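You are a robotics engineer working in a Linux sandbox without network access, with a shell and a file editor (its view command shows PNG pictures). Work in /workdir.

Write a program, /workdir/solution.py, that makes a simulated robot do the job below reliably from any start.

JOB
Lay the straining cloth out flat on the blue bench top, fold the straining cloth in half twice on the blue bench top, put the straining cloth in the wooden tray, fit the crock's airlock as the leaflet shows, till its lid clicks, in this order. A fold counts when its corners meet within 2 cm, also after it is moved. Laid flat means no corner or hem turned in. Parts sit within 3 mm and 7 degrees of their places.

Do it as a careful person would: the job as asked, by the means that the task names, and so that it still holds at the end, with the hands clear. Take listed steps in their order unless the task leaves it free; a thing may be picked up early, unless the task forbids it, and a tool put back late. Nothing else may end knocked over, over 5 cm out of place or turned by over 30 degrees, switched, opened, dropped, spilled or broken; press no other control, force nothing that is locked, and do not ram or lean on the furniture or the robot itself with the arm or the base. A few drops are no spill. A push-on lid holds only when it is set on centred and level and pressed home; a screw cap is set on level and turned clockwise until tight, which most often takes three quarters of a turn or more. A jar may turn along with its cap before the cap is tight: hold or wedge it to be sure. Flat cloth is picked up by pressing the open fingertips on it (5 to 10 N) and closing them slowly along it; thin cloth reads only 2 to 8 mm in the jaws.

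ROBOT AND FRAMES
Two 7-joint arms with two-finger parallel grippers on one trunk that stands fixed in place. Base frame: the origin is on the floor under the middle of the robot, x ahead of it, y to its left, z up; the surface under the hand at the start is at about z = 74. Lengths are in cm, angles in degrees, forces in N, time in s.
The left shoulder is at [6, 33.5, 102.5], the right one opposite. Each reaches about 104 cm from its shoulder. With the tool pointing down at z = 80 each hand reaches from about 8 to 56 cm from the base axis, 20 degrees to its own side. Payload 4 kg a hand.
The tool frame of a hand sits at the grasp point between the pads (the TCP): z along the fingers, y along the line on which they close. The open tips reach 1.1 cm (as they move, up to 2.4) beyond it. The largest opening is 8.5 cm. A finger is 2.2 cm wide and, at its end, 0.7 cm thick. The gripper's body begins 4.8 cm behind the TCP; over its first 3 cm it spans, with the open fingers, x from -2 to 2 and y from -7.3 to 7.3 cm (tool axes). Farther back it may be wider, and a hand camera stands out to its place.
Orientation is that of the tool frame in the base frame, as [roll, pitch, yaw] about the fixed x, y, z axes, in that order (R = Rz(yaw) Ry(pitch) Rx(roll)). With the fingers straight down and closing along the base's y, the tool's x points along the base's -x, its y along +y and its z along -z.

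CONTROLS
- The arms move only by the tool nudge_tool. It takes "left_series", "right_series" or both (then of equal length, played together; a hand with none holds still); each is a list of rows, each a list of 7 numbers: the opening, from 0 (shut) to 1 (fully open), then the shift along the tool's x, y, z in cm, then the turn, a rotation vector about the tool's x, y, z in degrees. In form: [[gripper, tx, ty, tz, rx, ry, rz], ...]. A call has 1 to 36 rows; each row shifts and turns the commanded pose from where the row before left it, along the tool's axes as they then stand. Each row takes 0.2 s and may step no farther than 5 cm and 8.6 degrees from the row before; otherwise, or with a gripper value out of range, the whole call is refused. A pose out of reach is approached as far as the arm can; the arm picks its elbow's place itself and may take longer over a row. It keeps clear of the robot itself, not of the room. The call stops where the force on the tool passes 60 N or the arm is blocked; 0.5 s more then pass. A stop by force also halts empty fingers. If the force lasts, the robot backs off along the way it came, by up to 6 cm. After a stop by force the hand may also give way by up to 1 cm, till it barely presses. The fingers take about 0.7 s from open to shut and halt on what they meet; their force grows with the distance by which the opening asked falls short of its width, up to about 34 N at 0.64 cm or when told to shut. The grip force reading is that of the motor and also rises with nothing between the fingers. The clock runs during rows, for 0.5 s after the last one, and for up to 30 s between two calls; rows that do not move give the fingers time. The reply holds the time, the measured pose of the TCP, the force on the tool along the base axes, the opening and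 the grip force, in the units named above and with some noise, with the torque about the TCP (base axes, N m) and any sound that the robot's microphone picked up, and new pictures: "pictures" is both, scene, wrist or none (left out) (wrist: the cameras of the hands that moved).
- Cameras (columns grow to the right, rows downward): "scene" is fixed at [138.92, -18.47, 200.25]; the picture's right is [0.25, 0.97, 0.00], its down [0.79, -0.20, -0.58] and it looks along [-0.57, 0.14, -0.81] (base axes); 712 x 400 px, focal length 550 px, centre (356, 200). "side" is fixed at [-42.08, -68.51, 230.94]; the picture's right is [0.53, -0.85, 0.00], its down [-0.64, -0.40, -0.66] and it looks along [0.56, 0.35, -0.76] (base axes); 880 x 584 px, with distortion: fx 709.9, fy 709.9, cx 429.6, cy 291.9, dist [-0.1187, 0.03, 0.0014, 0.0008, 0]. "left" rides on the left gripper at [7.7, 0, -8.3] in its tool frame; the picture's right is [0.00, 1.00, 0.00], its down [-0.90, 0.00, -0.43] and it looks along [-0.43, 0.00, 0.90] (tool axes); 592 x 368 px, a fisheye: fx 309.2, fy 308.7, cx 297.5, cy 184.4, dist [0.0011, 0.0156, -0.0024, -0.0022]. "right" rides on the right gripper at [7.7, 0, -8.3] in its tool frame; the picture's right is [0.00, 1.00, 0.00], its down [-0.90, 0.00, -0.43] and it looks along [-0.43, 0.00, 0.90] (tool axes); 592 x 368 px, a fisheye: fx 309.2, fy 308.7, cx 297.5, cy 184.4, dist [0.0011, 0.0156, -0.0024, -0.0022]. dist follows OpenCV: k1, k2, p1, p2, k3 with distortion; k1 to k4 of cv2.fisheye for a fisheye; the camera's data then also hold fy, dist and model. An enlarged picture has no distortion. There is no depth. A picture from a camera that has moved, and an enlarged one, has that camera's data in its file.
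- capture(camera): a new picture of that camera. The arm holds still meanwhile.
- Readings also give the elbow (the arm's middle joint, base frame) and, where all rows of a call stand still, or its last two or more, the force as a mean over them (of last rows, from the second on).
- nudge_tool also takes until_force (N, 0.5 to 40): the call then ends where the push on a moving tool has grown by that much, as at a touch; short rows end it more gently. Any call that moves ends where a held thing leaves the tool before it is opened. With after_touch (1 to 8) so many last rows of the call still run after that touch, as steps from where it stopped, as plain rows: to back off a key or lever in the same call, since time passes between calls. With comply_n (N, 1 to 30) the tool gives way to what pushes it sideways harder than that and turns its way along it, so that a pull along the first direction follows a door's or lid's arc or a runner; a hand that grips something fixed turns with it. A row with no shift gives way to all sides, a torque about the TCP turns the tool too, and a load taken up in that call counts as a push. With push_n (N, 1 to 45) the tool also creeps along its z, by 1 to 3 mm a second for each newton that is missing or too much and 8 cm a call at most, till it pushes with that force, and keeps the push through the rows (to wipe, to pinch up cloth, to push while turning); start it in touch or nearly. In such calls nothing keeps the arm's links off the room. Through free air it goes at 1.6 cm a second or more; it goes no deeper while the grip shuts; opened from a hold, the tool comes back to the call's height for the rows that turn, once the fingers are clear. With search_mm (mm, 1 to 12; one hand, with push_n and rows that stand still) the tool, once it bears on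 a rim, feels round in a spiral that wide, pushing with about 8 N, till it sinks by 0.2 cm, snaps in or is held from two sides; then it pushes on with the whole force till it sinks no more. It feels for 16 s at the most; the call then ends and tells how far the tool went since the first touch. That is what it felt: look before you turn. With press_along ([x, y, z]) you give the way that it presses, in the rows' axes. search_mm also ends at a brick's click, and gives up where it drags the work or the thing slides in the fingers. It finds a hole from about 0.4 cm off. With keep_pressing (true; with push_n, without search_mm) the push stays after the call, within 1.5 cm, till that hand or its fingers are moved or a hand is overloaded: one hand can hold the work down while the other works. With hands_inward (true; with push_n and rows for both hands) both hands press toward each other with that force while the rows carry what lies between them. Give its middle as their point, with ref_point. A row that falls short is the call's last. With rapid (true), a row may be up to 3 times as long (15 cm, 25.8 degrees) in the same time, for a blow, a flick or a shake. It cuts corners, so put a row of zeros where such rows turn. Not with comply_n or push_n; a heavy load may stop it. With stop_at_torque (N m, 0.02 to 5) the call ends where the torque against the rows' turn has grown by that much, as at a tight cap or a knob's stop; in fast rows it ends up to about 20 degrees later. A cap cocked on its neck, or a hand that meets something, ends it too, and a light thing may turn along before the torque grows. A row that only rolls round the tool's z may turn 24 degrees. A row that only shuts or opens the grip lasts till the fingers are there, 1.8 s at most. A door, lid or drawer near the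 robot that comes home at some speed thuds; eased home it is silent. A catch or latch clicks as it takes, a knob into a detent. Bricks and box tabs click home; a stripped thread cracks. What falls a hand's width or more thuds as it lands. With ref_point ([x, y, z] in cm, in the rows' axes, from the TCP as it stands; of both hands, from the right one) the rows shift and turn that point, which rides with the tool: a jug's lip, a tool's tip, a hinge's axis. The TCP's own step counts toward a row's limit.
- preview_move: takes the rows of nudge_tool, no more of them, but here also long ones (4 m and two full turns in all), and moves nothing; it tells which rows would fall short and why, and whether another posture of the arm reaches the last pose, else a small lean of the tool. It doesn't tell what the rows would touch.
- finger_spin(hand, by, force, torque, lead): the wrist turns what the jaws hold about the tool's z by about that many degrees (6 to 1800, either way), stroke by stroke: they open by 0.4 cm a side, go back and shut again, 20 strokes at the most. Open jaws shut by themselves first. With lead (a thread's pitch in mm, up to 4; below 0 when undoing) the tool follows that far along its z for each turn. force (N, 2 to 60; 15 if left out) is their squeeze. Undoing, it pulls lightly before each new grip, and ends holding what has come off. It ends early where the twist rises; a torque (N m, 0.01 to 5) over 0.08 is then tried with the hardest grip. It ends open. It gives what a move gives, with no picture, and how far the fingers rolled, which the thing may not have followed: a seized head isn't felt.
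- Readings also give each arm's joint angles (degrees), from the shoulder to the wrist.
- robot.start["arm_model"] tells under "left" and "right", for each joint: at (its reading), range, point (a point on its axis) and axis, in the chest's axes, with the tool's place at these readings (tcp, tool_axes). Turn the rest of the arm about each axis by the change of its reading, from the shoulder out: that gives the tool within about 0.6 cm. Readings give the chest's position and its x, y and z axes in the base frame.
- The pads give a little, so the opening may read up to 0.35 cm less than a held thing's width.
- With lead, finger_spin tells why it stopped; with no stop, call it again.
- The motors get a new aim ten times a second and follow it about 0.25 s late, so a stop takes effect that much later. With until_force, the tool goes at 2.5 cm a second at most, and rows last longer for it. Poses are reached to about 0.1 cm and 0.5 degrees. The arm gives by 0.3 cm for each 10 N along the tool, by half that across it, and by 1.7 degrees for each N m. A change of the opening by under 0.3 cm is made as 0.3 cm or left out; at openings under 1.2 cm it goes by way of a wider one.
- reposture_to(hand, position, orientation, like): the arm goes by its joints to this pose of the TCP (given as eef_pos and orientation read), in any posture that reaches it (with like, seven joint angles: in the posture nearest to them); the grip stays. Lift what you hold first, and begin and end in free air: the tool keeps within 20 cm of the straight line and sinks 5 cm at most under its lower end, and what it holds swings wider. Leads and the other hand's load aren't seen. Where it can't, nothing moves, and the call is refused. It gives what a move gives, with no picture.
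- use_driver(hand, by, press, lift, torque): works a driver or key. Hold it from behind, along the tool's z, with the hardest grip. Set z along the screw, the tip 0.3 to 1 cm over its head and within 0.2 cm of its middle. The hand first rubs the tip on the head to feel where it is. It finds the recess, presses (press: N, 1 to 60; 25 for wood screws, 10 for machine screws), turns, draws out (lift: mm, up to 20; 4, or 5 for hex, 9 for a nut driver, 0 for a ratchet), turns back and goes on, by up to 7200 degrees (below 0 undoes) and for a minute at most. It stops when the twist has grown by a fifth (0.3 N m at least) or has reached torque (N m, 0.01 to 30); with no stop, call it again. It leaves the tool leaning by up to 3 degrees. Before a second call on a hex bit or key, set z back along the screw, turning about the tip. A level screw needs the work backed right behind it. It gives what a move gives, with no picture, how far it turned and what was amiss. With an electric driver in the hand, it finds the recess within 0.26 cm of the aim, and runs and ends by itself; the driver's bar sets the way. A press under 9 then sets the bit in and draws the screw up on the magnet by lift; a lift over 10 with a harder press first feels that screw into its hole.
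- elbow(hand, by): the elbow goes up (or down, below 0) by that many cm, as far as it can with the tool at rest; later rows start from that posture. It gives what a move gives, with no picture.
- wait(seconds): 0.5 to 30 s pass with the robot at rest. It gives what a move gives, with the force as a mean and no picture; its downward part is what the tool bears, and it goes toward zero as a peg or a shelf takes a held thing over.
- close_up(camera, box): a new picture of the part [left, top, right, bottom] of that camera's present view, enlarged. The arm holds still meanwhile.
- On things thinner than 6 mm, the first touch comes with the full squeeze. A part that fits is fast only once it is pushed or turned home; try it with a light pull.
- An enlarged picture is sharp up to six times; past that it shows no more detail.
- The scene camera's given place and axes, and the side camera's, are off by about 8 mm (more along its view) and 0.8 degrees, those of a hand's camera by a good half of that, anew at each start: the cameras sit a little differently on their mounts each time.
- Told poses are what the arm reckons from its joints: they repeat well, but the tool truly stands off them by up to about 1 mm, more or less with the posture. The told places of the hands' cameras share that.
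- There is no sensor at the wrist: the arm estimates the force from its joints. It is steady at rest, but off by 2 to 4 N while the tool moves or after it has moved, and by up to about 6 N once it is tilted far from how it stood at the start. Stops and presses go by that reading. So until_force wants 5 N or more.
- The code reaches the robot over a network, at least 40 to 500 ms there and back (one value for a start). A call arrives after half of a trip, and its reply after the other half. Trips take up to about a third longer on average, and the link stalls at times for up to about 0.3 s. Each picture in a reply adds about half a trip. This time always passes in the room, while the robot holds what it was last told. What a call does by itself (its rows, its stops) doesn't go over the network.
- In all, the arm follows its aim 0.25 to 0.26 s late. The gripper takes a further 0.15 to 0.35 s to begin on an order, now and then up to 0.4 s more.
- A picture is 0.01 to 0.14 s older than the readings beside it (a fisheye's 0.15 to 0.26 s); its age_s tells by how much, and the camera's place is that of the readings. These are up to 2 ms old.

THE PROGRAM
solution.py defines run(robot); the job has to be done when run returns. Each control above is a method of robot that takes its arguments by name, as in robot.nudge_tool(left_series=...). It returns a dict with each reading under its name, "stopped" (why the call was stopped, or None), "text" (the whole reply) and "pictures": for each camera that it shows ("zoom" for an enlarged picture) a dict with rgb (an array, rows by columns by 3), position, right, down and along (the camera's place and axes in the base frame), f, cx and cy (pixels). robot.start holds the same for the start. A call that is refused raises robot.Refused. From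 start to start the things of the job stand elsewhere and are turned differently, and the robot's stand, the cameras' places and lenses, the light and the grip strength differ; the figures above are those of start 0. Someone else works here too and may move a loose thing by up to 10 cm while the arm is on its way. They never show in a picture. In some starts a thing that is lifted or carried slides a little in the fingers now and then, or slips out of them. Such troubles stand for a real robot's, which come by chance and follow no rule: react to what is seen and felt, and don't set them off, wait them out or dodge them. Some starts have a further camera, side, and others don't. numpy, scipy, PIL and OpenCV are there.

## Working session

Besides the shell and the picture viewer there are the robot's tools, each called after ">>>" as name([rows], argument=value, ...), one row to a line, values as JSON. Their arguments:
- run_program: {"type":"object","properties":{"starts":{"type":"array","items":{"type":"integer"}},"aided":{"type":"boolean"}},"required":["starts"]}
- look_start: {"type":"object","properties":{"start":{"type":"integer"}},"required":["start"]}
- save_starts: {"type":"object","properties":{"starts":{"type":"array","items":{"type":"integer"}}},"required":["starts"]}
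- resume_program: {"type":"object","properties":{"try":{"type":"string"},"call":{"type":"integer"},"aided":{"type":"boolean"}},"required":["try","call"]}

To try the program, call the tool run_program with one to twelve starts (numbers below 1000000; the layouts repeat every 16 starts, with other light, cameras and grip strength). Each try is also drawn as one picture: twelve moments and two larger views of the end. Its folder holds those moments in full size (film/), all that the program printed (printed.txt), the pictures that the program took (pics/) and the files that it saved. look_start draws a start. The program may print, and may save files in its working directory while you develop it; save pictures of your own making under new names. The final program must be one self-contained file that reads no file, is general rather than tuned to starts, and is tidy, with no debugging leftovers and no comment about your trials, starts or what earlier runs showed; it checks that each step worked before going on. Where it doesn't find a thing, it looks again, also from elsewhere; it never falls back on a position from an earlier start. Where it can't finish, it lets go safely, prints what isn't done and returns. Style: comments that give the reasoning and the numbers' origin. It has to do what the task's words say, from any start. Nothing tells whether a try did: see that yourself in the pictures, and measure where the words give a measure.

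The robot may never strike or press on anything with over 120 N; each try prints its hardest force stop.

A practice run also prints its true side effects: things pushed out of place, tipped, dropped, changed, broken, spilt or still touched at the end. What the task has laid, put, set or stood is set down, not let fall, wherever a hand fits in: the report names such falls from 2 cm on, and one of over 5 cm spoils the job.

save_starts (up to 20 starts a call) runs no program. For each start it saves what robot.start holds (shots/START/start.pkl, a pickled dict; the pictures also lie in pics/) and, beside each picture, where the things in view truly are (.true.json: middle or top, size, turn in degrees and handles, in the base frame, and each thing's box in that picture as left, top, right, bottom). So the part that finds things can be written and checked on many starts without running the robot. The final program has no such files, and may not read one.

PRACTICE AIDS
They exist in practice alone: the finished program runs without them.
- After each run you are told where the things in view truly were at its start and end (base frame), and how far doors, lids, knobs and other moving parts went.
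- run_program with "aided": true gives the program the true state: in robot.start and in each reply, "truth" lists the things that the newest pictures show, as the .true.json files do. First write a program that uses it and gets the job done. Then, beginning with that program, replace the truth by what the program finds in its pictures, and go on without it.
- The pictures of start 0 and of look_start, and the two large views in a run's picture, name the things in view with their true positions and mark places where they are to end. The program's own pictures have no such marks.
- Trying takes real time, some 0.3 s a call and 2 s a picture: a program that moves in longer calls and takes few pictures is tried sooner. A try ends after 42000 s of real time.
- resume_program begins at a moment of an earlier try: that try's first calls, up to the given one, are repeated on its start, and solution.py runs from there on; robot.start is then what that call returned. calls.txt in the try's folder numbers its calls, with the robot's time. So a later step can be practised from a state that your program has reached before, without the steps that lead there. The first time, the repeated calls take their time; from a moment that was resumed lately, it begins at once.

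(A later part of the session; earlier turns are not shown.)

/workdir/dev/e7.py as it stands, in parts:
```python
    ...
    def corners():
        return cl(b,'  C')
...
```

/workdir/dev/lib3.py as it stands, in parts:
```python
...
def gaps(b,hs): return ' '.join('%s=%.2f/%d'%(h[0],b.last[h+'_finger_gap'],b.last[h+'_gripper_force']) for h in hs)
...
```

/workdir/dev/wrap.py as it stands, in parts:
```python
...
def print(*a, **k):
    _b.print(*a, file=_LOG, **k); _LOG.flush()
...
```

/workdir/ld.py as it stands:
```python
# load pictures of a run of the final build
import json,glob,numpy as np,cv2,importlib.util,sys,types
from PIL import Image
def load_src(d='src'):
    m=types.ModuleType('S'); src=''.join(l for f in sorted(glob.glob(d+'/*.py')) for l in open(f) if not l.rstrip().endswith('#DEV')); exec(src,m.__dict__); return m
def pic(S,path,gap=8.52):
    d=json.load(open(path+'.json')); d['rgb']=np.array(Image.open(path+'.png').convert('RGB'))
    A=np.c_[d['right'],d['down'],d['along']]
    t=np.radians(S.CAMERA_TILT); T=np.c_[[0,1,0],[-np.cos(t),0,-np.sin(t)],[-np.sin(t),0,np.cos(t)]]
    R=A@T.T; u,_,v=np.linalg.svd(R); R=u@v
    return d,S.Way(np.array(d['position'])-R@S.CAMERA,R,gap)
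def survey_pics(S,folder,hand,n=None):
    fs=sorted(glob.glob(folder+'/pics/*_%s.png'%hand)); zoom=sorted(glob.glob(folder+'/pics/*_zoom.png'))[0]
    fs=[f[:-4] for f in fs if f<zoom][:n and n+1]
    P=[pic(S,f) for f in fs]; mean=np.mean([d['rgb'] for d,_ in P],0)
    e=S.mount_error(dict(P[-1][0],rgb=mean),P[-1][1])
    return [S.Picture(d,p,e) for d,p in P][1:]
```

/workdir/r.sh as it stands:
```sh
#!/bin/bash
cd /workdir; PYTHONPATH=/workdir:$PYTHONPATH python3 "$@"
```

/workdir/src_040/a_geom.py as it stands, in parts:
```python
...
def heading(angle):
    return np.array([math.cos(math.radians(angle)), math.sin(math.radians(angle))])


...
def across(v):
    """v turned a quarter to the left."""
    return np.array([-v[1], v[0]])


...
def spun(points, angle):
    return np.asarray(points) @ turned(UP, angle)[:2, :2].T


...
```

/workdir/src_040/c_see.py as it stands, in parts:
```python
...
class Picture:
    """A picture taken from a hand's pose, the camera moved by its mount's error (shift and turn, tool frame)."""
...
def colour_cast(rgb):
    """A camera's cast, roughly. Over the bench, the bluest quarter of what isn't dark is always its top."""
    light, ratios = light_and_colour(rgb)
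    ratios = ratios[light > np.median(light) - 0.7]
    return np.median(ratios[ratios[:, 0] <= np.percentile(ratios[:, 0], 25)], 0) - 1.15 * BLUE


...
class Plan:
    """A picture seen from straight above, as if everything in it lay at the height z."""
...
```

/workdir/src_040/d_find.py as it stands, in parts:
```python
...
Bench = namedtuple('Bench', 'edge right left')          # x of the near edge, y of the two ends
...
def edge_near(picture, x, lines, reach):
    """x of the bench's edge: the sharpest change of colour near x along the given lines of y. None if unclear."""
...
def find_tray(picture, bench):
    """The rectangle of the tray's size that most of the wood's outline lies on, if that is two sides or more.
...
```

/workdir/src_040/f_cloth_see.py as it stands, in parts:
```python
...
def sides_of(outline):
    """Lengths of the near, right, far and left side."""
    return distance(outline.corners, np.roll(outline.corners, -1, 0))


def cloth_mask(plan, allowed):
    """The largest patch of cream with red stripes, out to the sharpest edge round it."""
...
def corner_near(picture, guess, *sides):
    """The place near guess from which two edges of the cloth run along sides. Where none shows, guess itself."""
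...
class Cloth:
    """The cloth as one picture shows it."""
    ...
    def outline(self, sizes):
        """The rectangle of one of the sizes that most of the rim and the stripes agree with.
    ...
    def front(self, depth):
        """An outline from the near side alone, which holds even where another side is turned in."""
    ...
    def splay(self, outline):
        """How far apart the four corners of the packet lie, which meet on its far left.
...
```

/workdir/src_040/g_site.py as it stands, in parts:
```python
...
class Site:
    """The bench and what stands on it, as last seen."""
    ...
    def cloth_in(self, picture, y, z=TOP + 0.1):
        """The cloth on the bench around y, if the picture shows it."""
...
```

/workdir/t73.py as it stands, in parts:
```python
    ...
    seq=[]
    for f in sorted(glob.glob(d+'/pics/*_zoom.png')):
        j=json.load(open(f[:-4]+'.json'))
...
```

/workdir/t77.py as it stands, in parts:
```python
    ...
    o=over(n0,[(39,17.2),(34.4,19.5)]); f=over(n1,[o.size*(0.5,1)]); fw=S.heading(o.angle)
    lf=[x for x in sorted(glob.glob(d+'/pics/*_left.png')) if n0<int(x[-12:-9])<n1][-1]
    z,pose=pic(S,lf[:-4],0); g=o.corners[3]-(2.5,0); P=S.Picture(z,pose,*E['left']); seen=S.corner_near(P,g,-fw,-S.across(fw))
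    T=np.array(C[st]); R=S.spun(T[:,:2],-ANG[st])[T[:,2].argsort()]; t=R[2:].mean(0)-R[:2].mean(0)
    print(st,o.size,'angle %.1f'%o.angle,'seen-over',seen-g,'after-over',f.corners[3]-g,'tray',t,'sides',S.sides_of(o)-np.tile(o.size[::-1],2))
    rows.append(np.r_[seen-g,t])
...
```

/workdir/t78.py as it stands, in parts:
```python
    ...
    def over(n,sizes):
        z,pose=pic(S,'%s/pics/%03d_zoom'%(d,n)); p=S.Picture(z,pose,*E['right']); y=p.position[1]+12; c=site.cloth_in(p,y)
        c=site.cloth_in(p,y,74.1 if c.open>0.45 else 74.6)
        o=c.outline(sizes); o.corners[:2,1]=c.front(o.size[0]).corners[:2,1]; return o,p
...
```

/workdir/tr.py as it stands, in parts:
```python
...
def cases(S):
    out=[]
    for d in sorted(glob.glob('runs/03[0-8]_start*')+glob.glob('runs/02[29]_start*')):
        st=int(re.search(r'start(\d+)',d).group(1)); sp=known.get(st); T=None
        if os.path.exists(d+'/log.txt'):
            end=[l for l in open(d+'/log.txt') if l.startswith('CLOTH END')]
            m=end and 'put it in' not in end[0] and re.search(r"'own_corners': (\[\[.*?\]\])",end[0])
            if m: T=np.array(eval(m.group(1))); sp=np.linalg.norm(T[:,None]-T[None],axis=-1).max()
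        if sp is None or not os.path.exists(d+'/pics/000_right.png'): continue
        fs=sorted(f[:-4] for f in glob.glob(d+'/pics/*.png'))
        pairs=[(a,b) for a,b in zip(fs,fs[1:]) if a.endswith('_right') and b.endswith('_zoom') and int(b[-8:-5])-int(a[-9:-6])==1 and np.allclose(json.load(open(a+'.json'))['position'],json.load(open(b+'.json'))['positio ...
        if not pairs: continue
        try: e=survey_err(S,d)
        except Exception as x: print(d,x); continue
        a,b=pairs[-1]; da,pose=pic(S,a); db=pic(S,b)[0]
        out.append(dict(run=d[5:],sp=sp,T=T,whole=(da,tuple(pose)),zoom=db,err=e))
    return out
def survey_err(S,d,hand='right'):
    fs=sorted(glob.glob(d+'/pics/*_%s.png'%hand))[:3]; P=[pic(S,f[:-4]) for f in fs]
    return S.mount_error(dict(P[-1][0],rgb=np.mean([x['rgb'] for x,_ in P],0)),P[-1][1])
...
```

View /workdir/v/b.png

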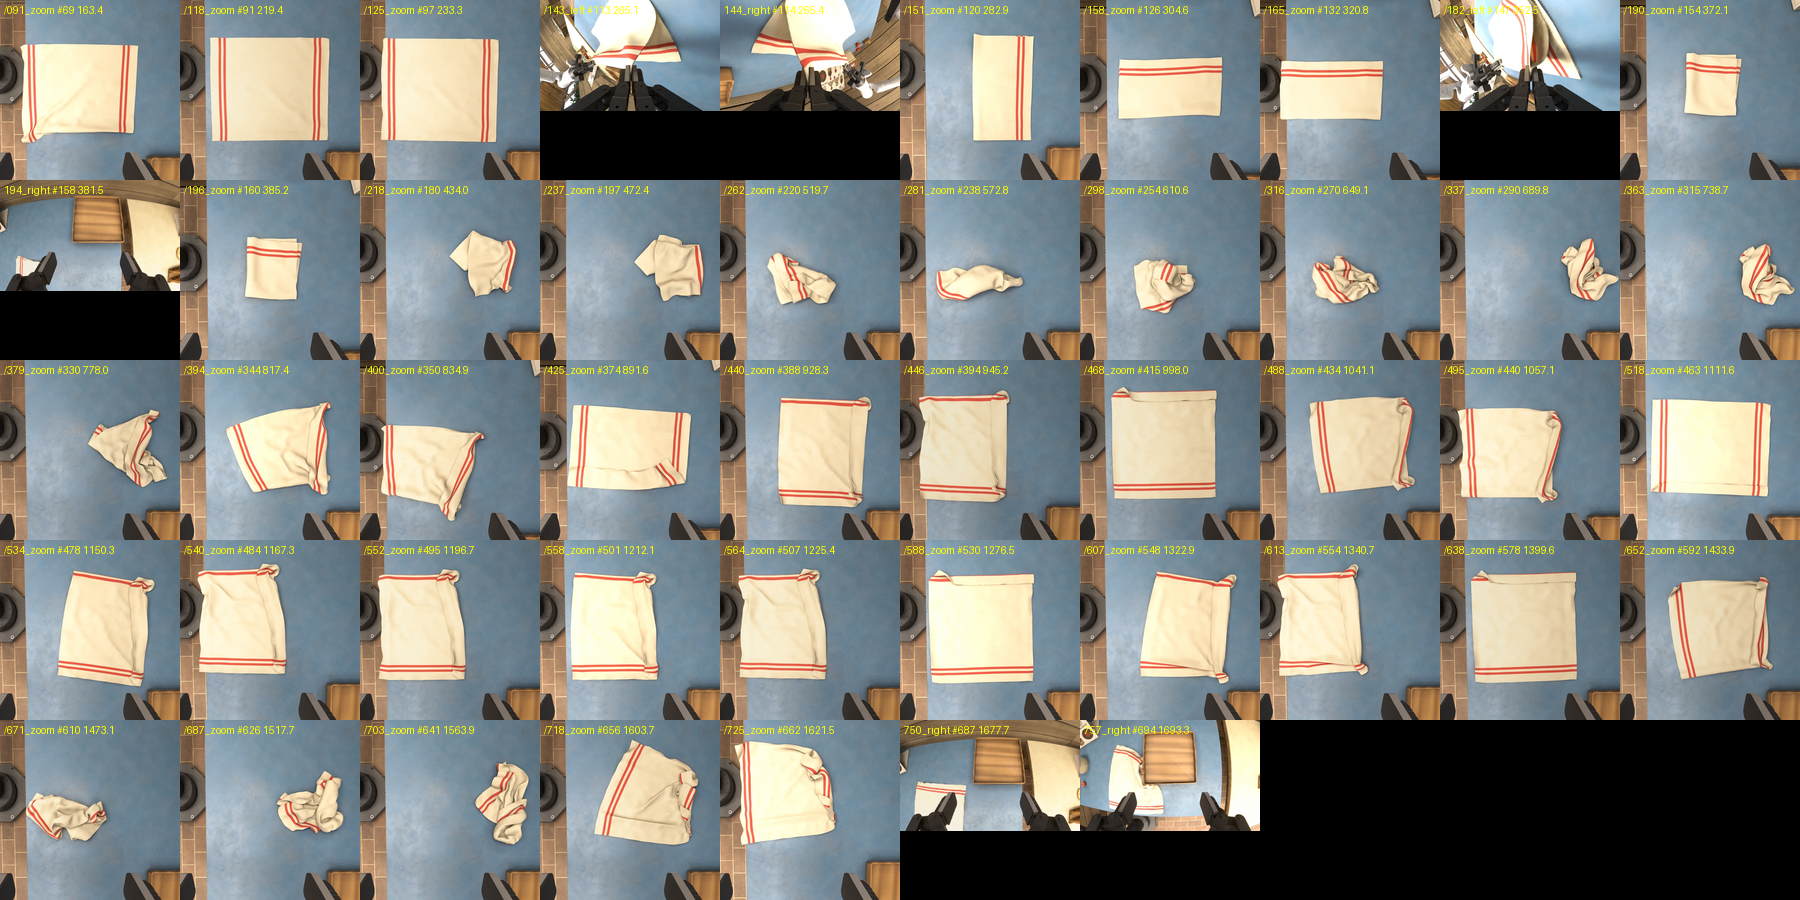

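View /workdir/v/a.png

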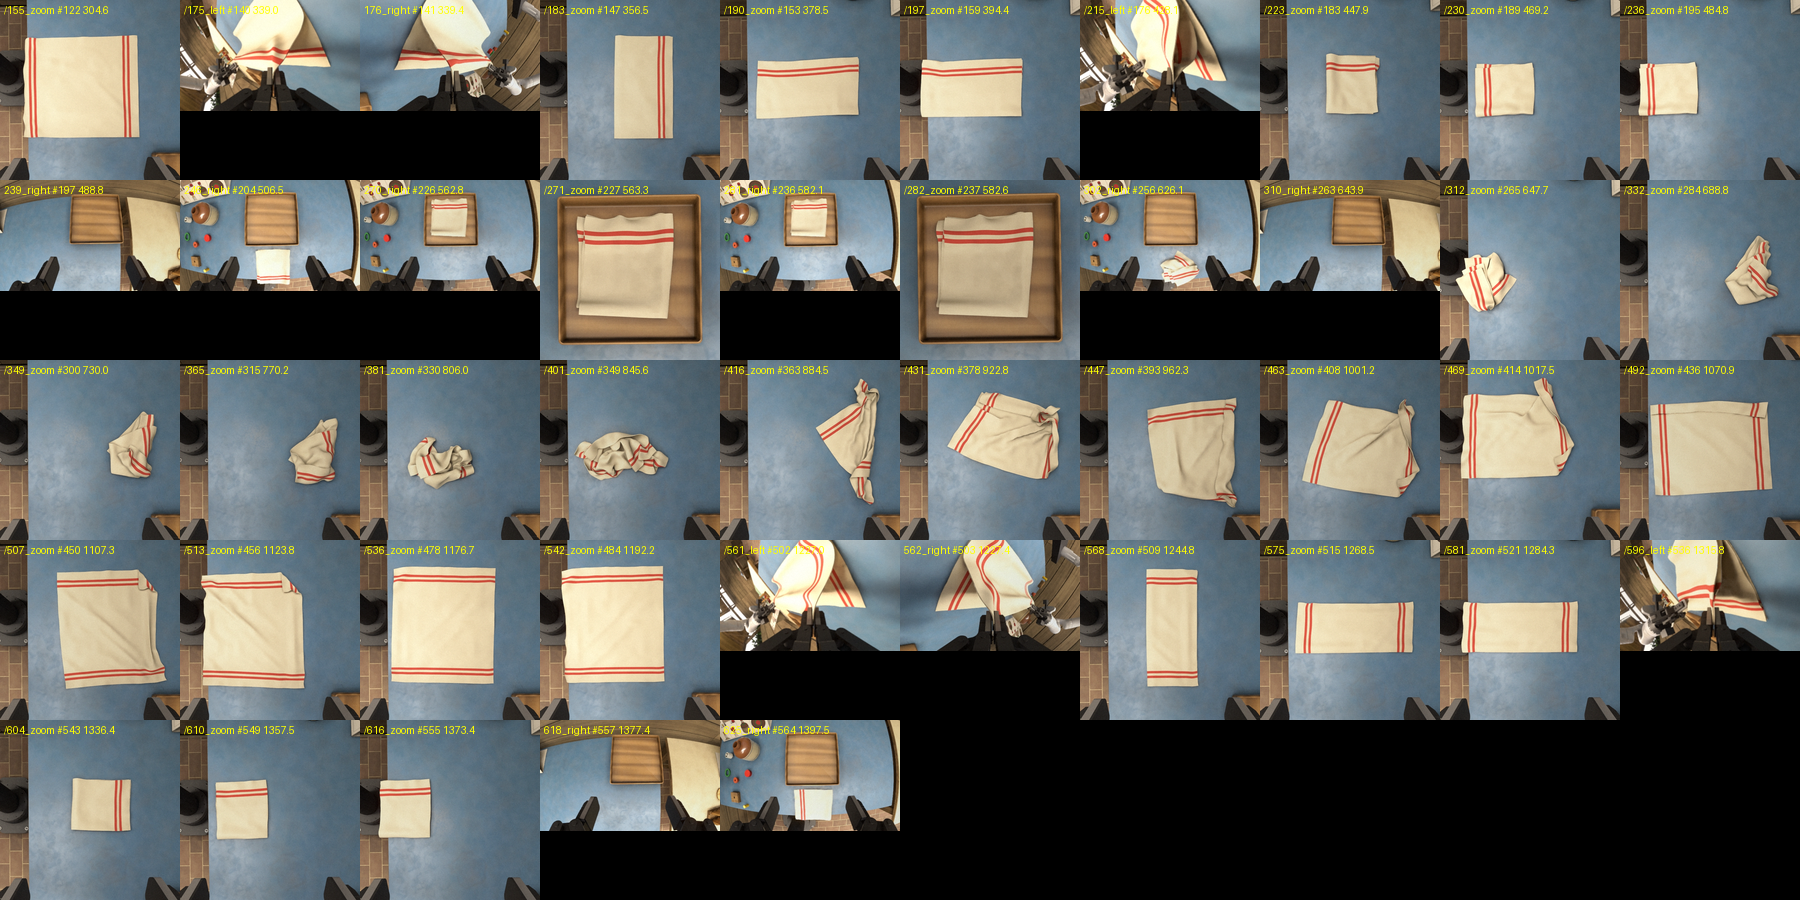

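```bash
cd /workdir && cat > t80.py <<'E'
from tr import *
S=load_src(); np.set_printoptions(precision=2,suppress=True,linewidth=200,sign=' ')
EDGE={598:(32.2,.1),599:(42.2,5.1),600:(37.2,-9.9),601:(37.2,-9.9),602:(37.2,.1),603:(32.2,-14.9),604:(42.2,-9.9),605:(32.2,-4.9),606:(42.2,-4.9),607:(37.2,-4.9),608:(37.2,-9.9),609:(32.2,.1)}
ims=[]; flat=[]
for st,(edge,yb) in EDGE.items():
    d='runs/040_start%d'%st; E={}
    for h in ('left','right'):
        E[h]=(survey_err(S,d,h),S.colour_cast(np.hstack([np.array(Image.open(f).convert('RGB')) for f in sorted(glob.glob(d+'/pics/*_%s.png'%h))[:3]])))
    site=S.Site.__new__(S.Site); site.bench=S.Bench(edge,yb-62.8,yb+62.8); site.things={}; site.tray=None
    seq=[]
    for f in sorted(glob.glob(d+'/pics/*_zoom.png')):
        if json.load(open(f[:-4]+'.json'))['position'][2]<124.5: continue
        z,pose=pic(S,f[:-4]); p=S.Picture(z,pose,*E['right']); c=site.cloth_in(p,p.position[1]+12)
        if c: seq.append((int(f[-12:-9]),c.open,c.plan.rgb[::-1,::-1].copy()))
    def over(n,sizes):
        z,pose=pic(S,'%s/pics/%03d_zoom'%(d,n)); p=S.Picture(z,pose,*E['right']); y=p.position[1]+12; c=site.cloth_in(p,y)
        cov=c.plan.points[c.mask&(c.plan.points[...,0]<edge+2),1]; free=[l for l in y+np.arange(-26,26,0.5) if not (abs(cov-l)<1.5).any()]
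        s=S.edge_near(p,edge,free,1.2); p.position[0]+=edge-s if s else 0; c=site.cloth_in(p,y,74.1 if c.open>0.45 else 74.6)
        o=c.outline(sizes); o.corners[:2,1]=c.front(o.size[0]).corners[:2,1]; return o,p
    ks=[i for i in range(1,len(seq)-4) if seq[i][1]>0.93 and 0.47<seq[i+1][1]<0.54]
    im=np.ascontiguousarray(seq[ks[-1]-1][2]); cv2.putText(im,'%d'%st,(6,30),0,0.9,(255,255,0),2); flat.append(im)
    for k0 in ks:
        k=next(i for i in range(k0+1,len(seq)) if seq[i][1]<0.3)-1; n0,n1=seq[k][0],seq[k+1][0]
        o,_=over(n0,[(39,17.2),(34.4,19.5)]); f,p=over(n1,[o.size*(0.5,1)]); fw=S.heading(o.angle)
        lf=[x for x in sorted(glob.glob(d+'/pics/*_left.png')) if n0<int(x[-12:-9])<n1][-1]
        z,pose=pic(S,lf[:-4],0); g=o.corners[3]-(2.5,0); P=S.Picture(z,pose,*E['left']); seen=S.corner_near(P,g,-fw,-S.across(fw))
        _,r,fs,l=S.sides_of(f)
        print(st,o.size,'seen-over',seen-g,'misses',np.array([fs-S.sides_of(o)[2],2*r+1-o.size[0],2*l+1-o.size[0]]),'beyond',f.corners[3]-(seen+g)/2)
        if st in (601,604) and k0==ks[0]: ims.append(S.Plan(p,f.corners.mean(0),13,74.5,20).rgb[::-1,::-1])
    if st==601:
        z,pose=pic(S,d+'/pics/281_right'); t=S.find_tray(S.Picture(z,pose,*E['right']),S.Bench(20,-200,100))
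        plan=S.Plan(S.Picture(pic(S,d+'/pics/282_zoom')[0],pose,*E['right']),t.centre,16,S.TRAY_FLOOR+0.6)
        cl=S.Cloth(plan,S.cloth_mask(plan,abs(S.spun(plan.points-t.centre,-t.angle)).max(2)<S.TRAY_SIDE/2)); o=cl.outline([(19.5,17.2),(17.2,19.5)])
        print('  tray splay %.2f'%cl.splay(o),o.gaps,o.spill,S.sides_of(o)-np.tile(o.size[::-1],2)); ims.append(S.Plan(plan.picture,t.centre,13,75,20).rgb[::-1,::-1])
Image.fromarray(np.hstack(ims)).save('v/a.png')
Image.fromarray(np.vstack([np.hstack(flat[i:i+4]) for i in (0,4,8)])).resize((1400,1050)).save('v/b.png')
E
OMP_NUM_THREADS=2 ./r.sh t80.py
```

```text
598 [ 39.   17.2] seen-over [ 0.3 -0.1] misses [ 0.17  0.79  1.28] beyond [-0.15 -0.57]
599 [ 34.4  19.5] seen-over [ 0.1  0.4] misses [-0.09  0.22  0.47] beyond [-0.27 -0.66]
600 [ 34.4  19.5] seen-over [ 0.6 -0.7] misses [-0.07  0.93  0.02] beyond [-0.2  -1.07]
601 [ 34.4  19.5] seen-over [ 0.3 -0.3] misses [-0.13  0.39  1.39] beyond [ 0.59 -0.65]
601 [ 39.   17.2] seen-over [ 0.5 -0.5] misses [ 0.14  1.03  0.12] beyond [-0.58 -0.88]
  tray splay 1.88 [ 0.15  0.13  0.51  0.59] 0.829609549084747 [-0.38  0.2   1.42 -1.6 ]
602 [ 34.4  19.5] seen-over [ 0.8 -0.8] misses [ 0.44  0.36  0.65] beyond [-0.44 -0.21]
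603 [ 34.4  19.5] seen-over [ 0.1 -0.7] misses [ 0.32  0.56  0.67] beyond [-0.08 -0.94]
604 [ 34.4  19.5] seen-over [ 0.4 -0.7] misses [ 1.14 -0.7   3.62] beyond [ 1.74 -0.14]
605 [ 34.4  19.5] seen-over [ 0.1 -0.7] misses [ 0.17  1.04  0.68] beyond [-0.01 -0.5 ]
606 [ 39.   17.2] seen-over [ 0.2 -0.1] misses [ 0.12  1.42  0.2 ] beyond [-0.31 -0.33]
607 [ 39.   17.2] seen-over [ 1.1 -0.3] misses [ 0.22  1.12  0.7 ] beyond [-0.45 -0.64]
608 [ 39.   17.2] seen-over [ 0.9 -0.5] misses [ 0.72  0.75  1.13] beyond [-0.67 -0.32]
609 [ 34.4  19.5] seen-over [ 0.5 -0.9] misses [-0.02  0.64  0.45] beyond [-0.47 -0.8 ]
```

View /workdir/v/a.png

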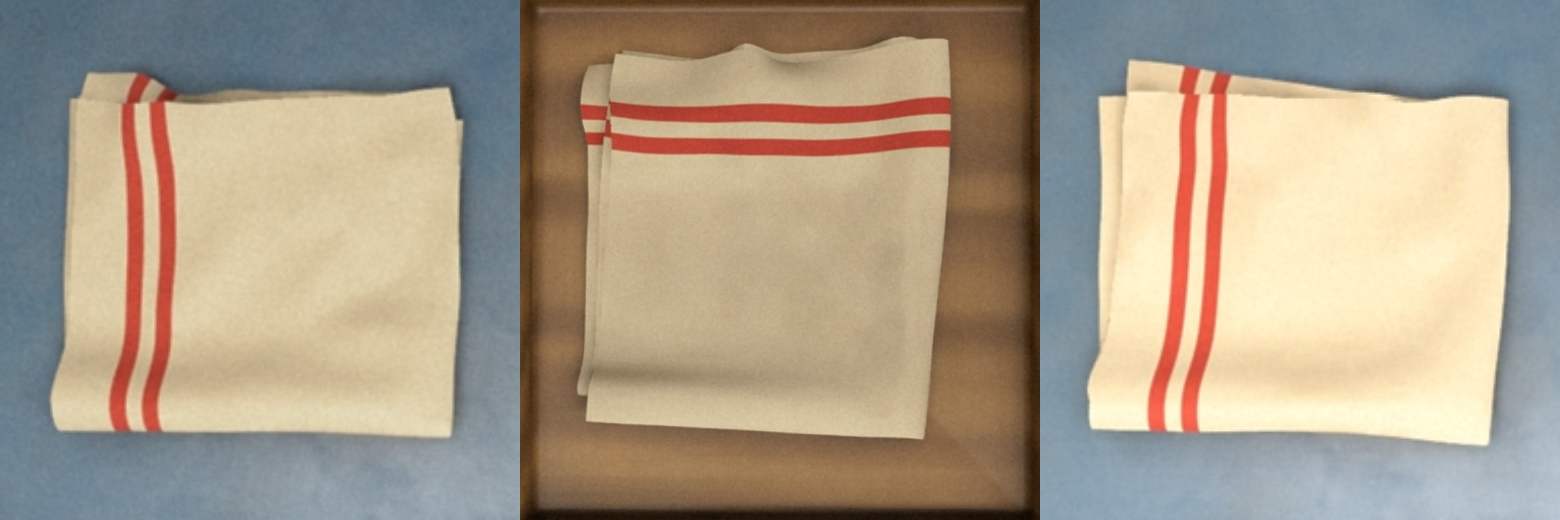

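View /workdir/v/b.png

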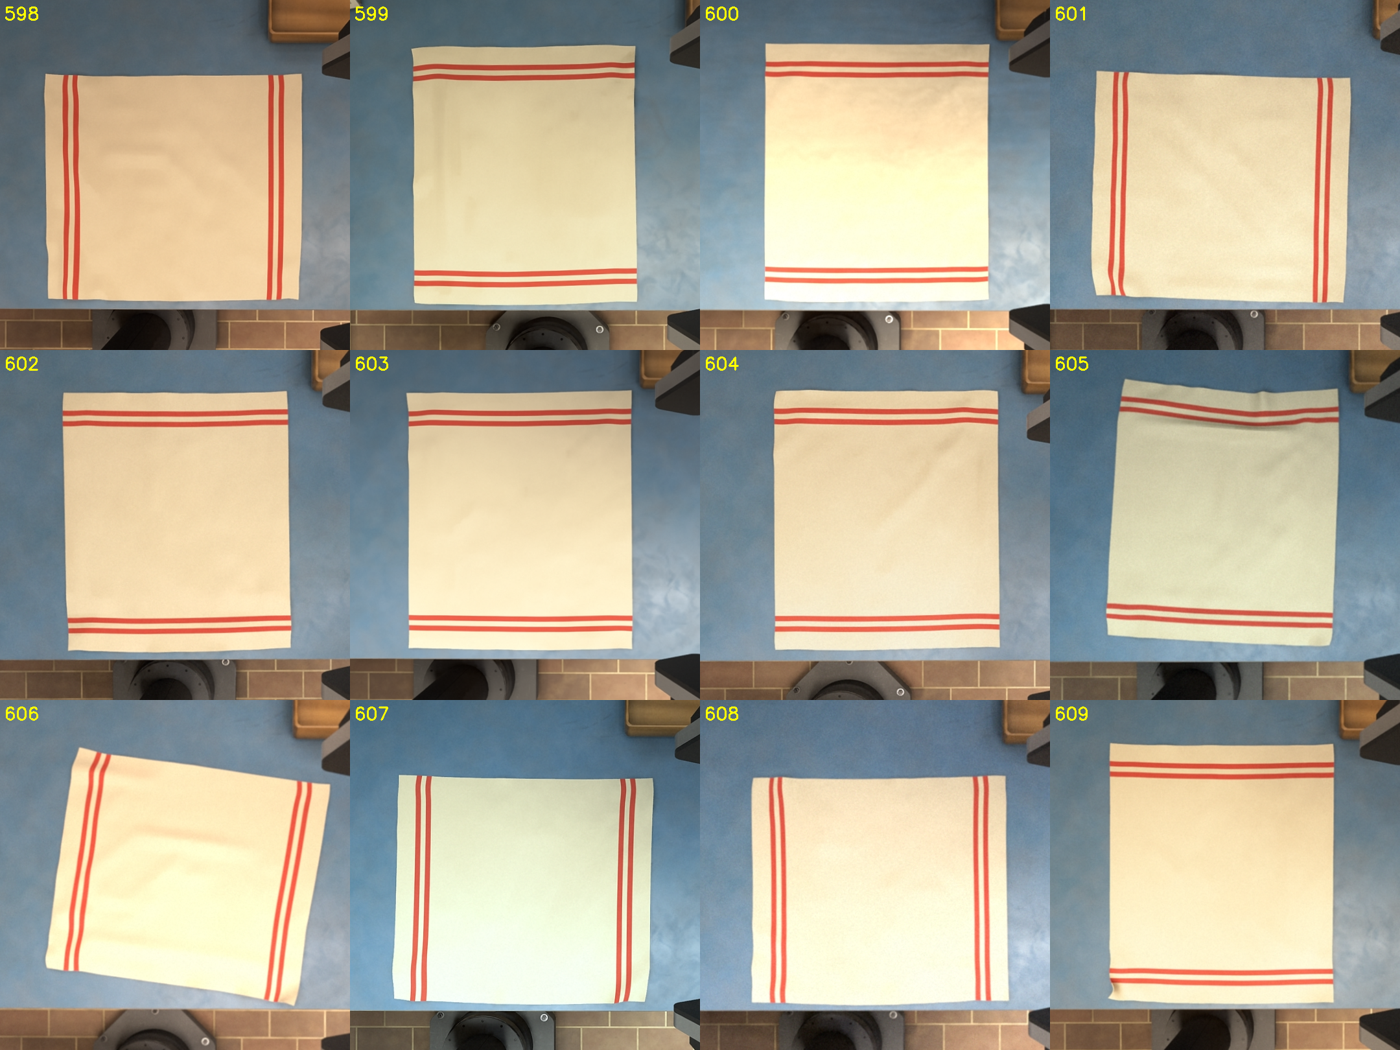

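```bash
cd /workdir; for d in runs/040_start*; do echo $d $(stat -c '%w | %y' $d/calls.txt $d/film.png $d/pics/000_left.png | cut -c12-19,49-58); done; cat > t81.py <<'E'
from tr import *
S=load_src(); d='runs/040_start609'; e=survey_err(S,d); ims=[]
site=S.Site.__new__(S.Site); site.bench=S.Bench(32.2,-62.7,62.9); site.things={}; site.tray=None
for f in sorted(glob.glob(d+'/pics/*_zoom.png')):
    if json.load(open(f[:-4]+'.json'))['position'][2]<124.5: continue
    z,pose=pic(S,f[:-4]); p=S.Picture(z,pose,e); c=site.cloth_in(p,p.position[1]+12)
    if c and c.open>0.95:
        o=c.outline(S.WHOLE); print(f,o.gaps.round(2)); ims.append(S.Plan(p,o.corners[0]+(2,-2),5,74.1,45).rgb[::-1,::-1])
Image.fromarray(np.hstack(ims)).save('v/a.png')
E
./r.sh t81.py; grep -n "PATIENCE" solution.py
```

```text
runs/040_start598 11:42:30 00:00:00. 11:42:30 00:00:00. 11:19:16 00:00:00.
runs/040_start599 11:42:39 00:00:00. 11:42:39 00:00:00. 11:19:34 00:00:00.
runs/040_start600 11:43:25 00:00:00. 11:43:25 00:00:00. 11:19:15 00:00:00.
runs/040_start601 12:33:59 00:00:00. 12:33:59 00:00:00. 11:19:34 00:00:00.
runs/040_start602 11:41:15 00:00:00. 11:41:15 00:00:00. 11:19:14 00:00:00.
runs/040_start603 11:43:45 00:00:00. 11:43:45 00:00:00. 11:19:33 00:00:00.
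runs/040_start604 12:47:20 00:00:00. 12:47:20 00:00:00. 11:19:39 00:00:00.
runs/040_start605 11:49:46 00:00:00. 11:49:46 00:00:00. 11:19:16 00:00:00.
runs/040_start606 11:49:59 00:00:00. 11:49:59 00:00:00. 11:19:16 00:00:00.
runs/040_start607 11:48:56 00:00:00. 11:48:56 00:00:00. 11:19:38 00:00:00.
runs/040_start608 11:46:38 00:00:00. 11:46:38 00:00:00. 11:19:15 00:00:00.
runs/040_start609 11:40:44 00:00:00. 11:40:44 00:00:00. 11:19:39 00:00:00.
runs/040_start609/pics/052_zoom.png [0.3  0.11 0.13 0.82]
runs/040_start609/pics/079_zoom.png [0.1  0.08 0.09 0.04]
runs/040_start609/pics/087_zoom.png [0.21 0.25 0.15 0.06]
1126:PATIENCE = 1600                         # s; three goes, as laying flat takes 100 to 400 and the rest of the cloth 350
1584:        while self.arms.last['time'] < PATIENCE:
2129:        while site.arms.last['time'] < PATIENCE:
```

View /workdir/v/a.png

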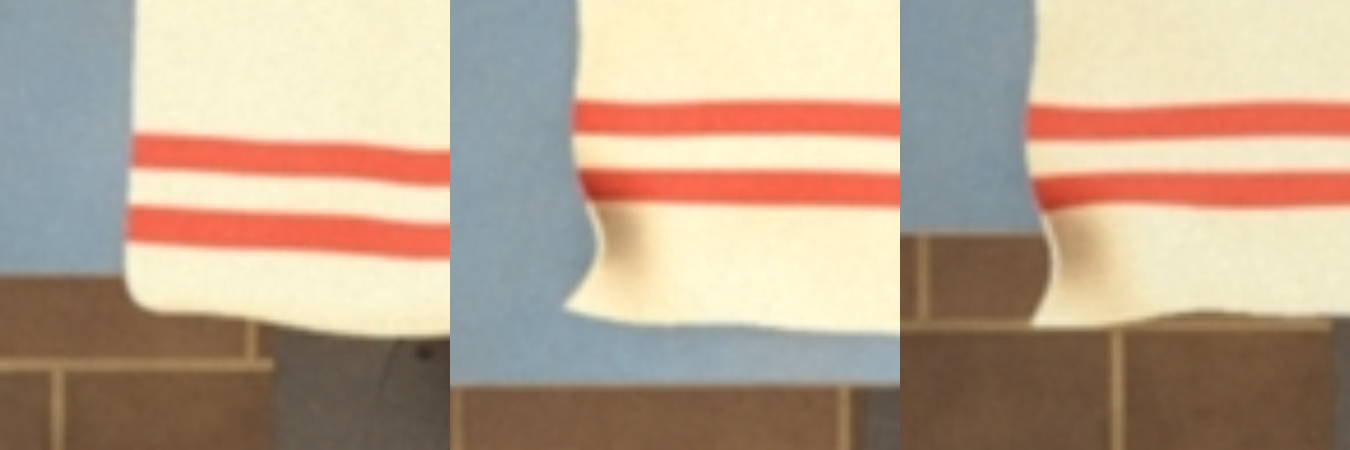

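```bash
cd /workdir && md5sum solution.py solution_040.py && wc -l solution.py && python3 -m py_compile solution.py && echo compiled && grep -n "open(\|pickle\|truth\|#DEV\|imwrite\|np.load\|np.save" solution.py | head; grep -n "PATIENCE" solution.py; ls
```

```text
f32447604aafe9f0e4231caef5a6a4f8  solution.py
f32447604aafe9f0e4231caef5a6a4f8  solution_040.py
2163 solution.py
compiled
1126:PATIENCE = 1600                         # s; three goes, as laying flat takes 100 to 400 and the rest of the cloth 350
1584:        while self.arms.last['time'] < PATIENCE:
2129:        while site.arms.last['time'] < PATIENCE:
__pycache__
chk.py
cm.py
dev
dv.py
e1.py
e2.py
e22.py
e22b.py
e3.py
e31.py
e32.py
e33.py
e4.py
e40.py
e41.py
e42.py
e50.py
e60.py
e61.py
ed.py
ikfit.py
kin.py
ld.py
lg.sh
log.txt
mk.sh
mkres.py
mock.py
mock2.py
mont.py
names.py
pics
r.sh
r4.sh
rr.sh
runs
shots
show.py
sl.py
solution.py
solution_022.py
solution_029.py
solution_038.py
solution_039.py
solution_040.py
src
src_015
src_016
src_017
src_018
src_020
src_021
src_022
src_029
src_031
src_032
src_037
src_038
src_039
src_040
st.py
start0
sum7.py
t1.py
t10.py
t11.py
t12.py
t13.py
t14.py
t15.py
t16.py
t17.py
t18.py
t19.py
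t2.py
t20.py
t21.py
t22.py
t23.py
t24.py
t25.py
t26.py
t27.py
t28.py
t29.py
t3.py
t30.py
t31.py
t32.py
t33.py
t34.py
t35.py
t36.py
t37.py
t38.py
t39.py
t4.py
t40.py
t41.py
t42.py
t43.py
t44.py
t45.py
t46.py
t47.py
t48.py
t49.py
t5.py
t50.py
t51.py
t52.py
t53.py
t54.py
t55.py
t56.py
t57.py
t58.py
t6.py
t60.py
t61.py
t62.py
t63.py
t64.py
t65.py
t66.py
t67.py
t68.py
t69.py
t7.py
t70.py
t71.py
t72.py
t73.py
t74.py
t75.py
t76.py
t77.py
t78.py
t79.py
t8.py
t80.py
t81.py
t9.py
tr.py
v
```

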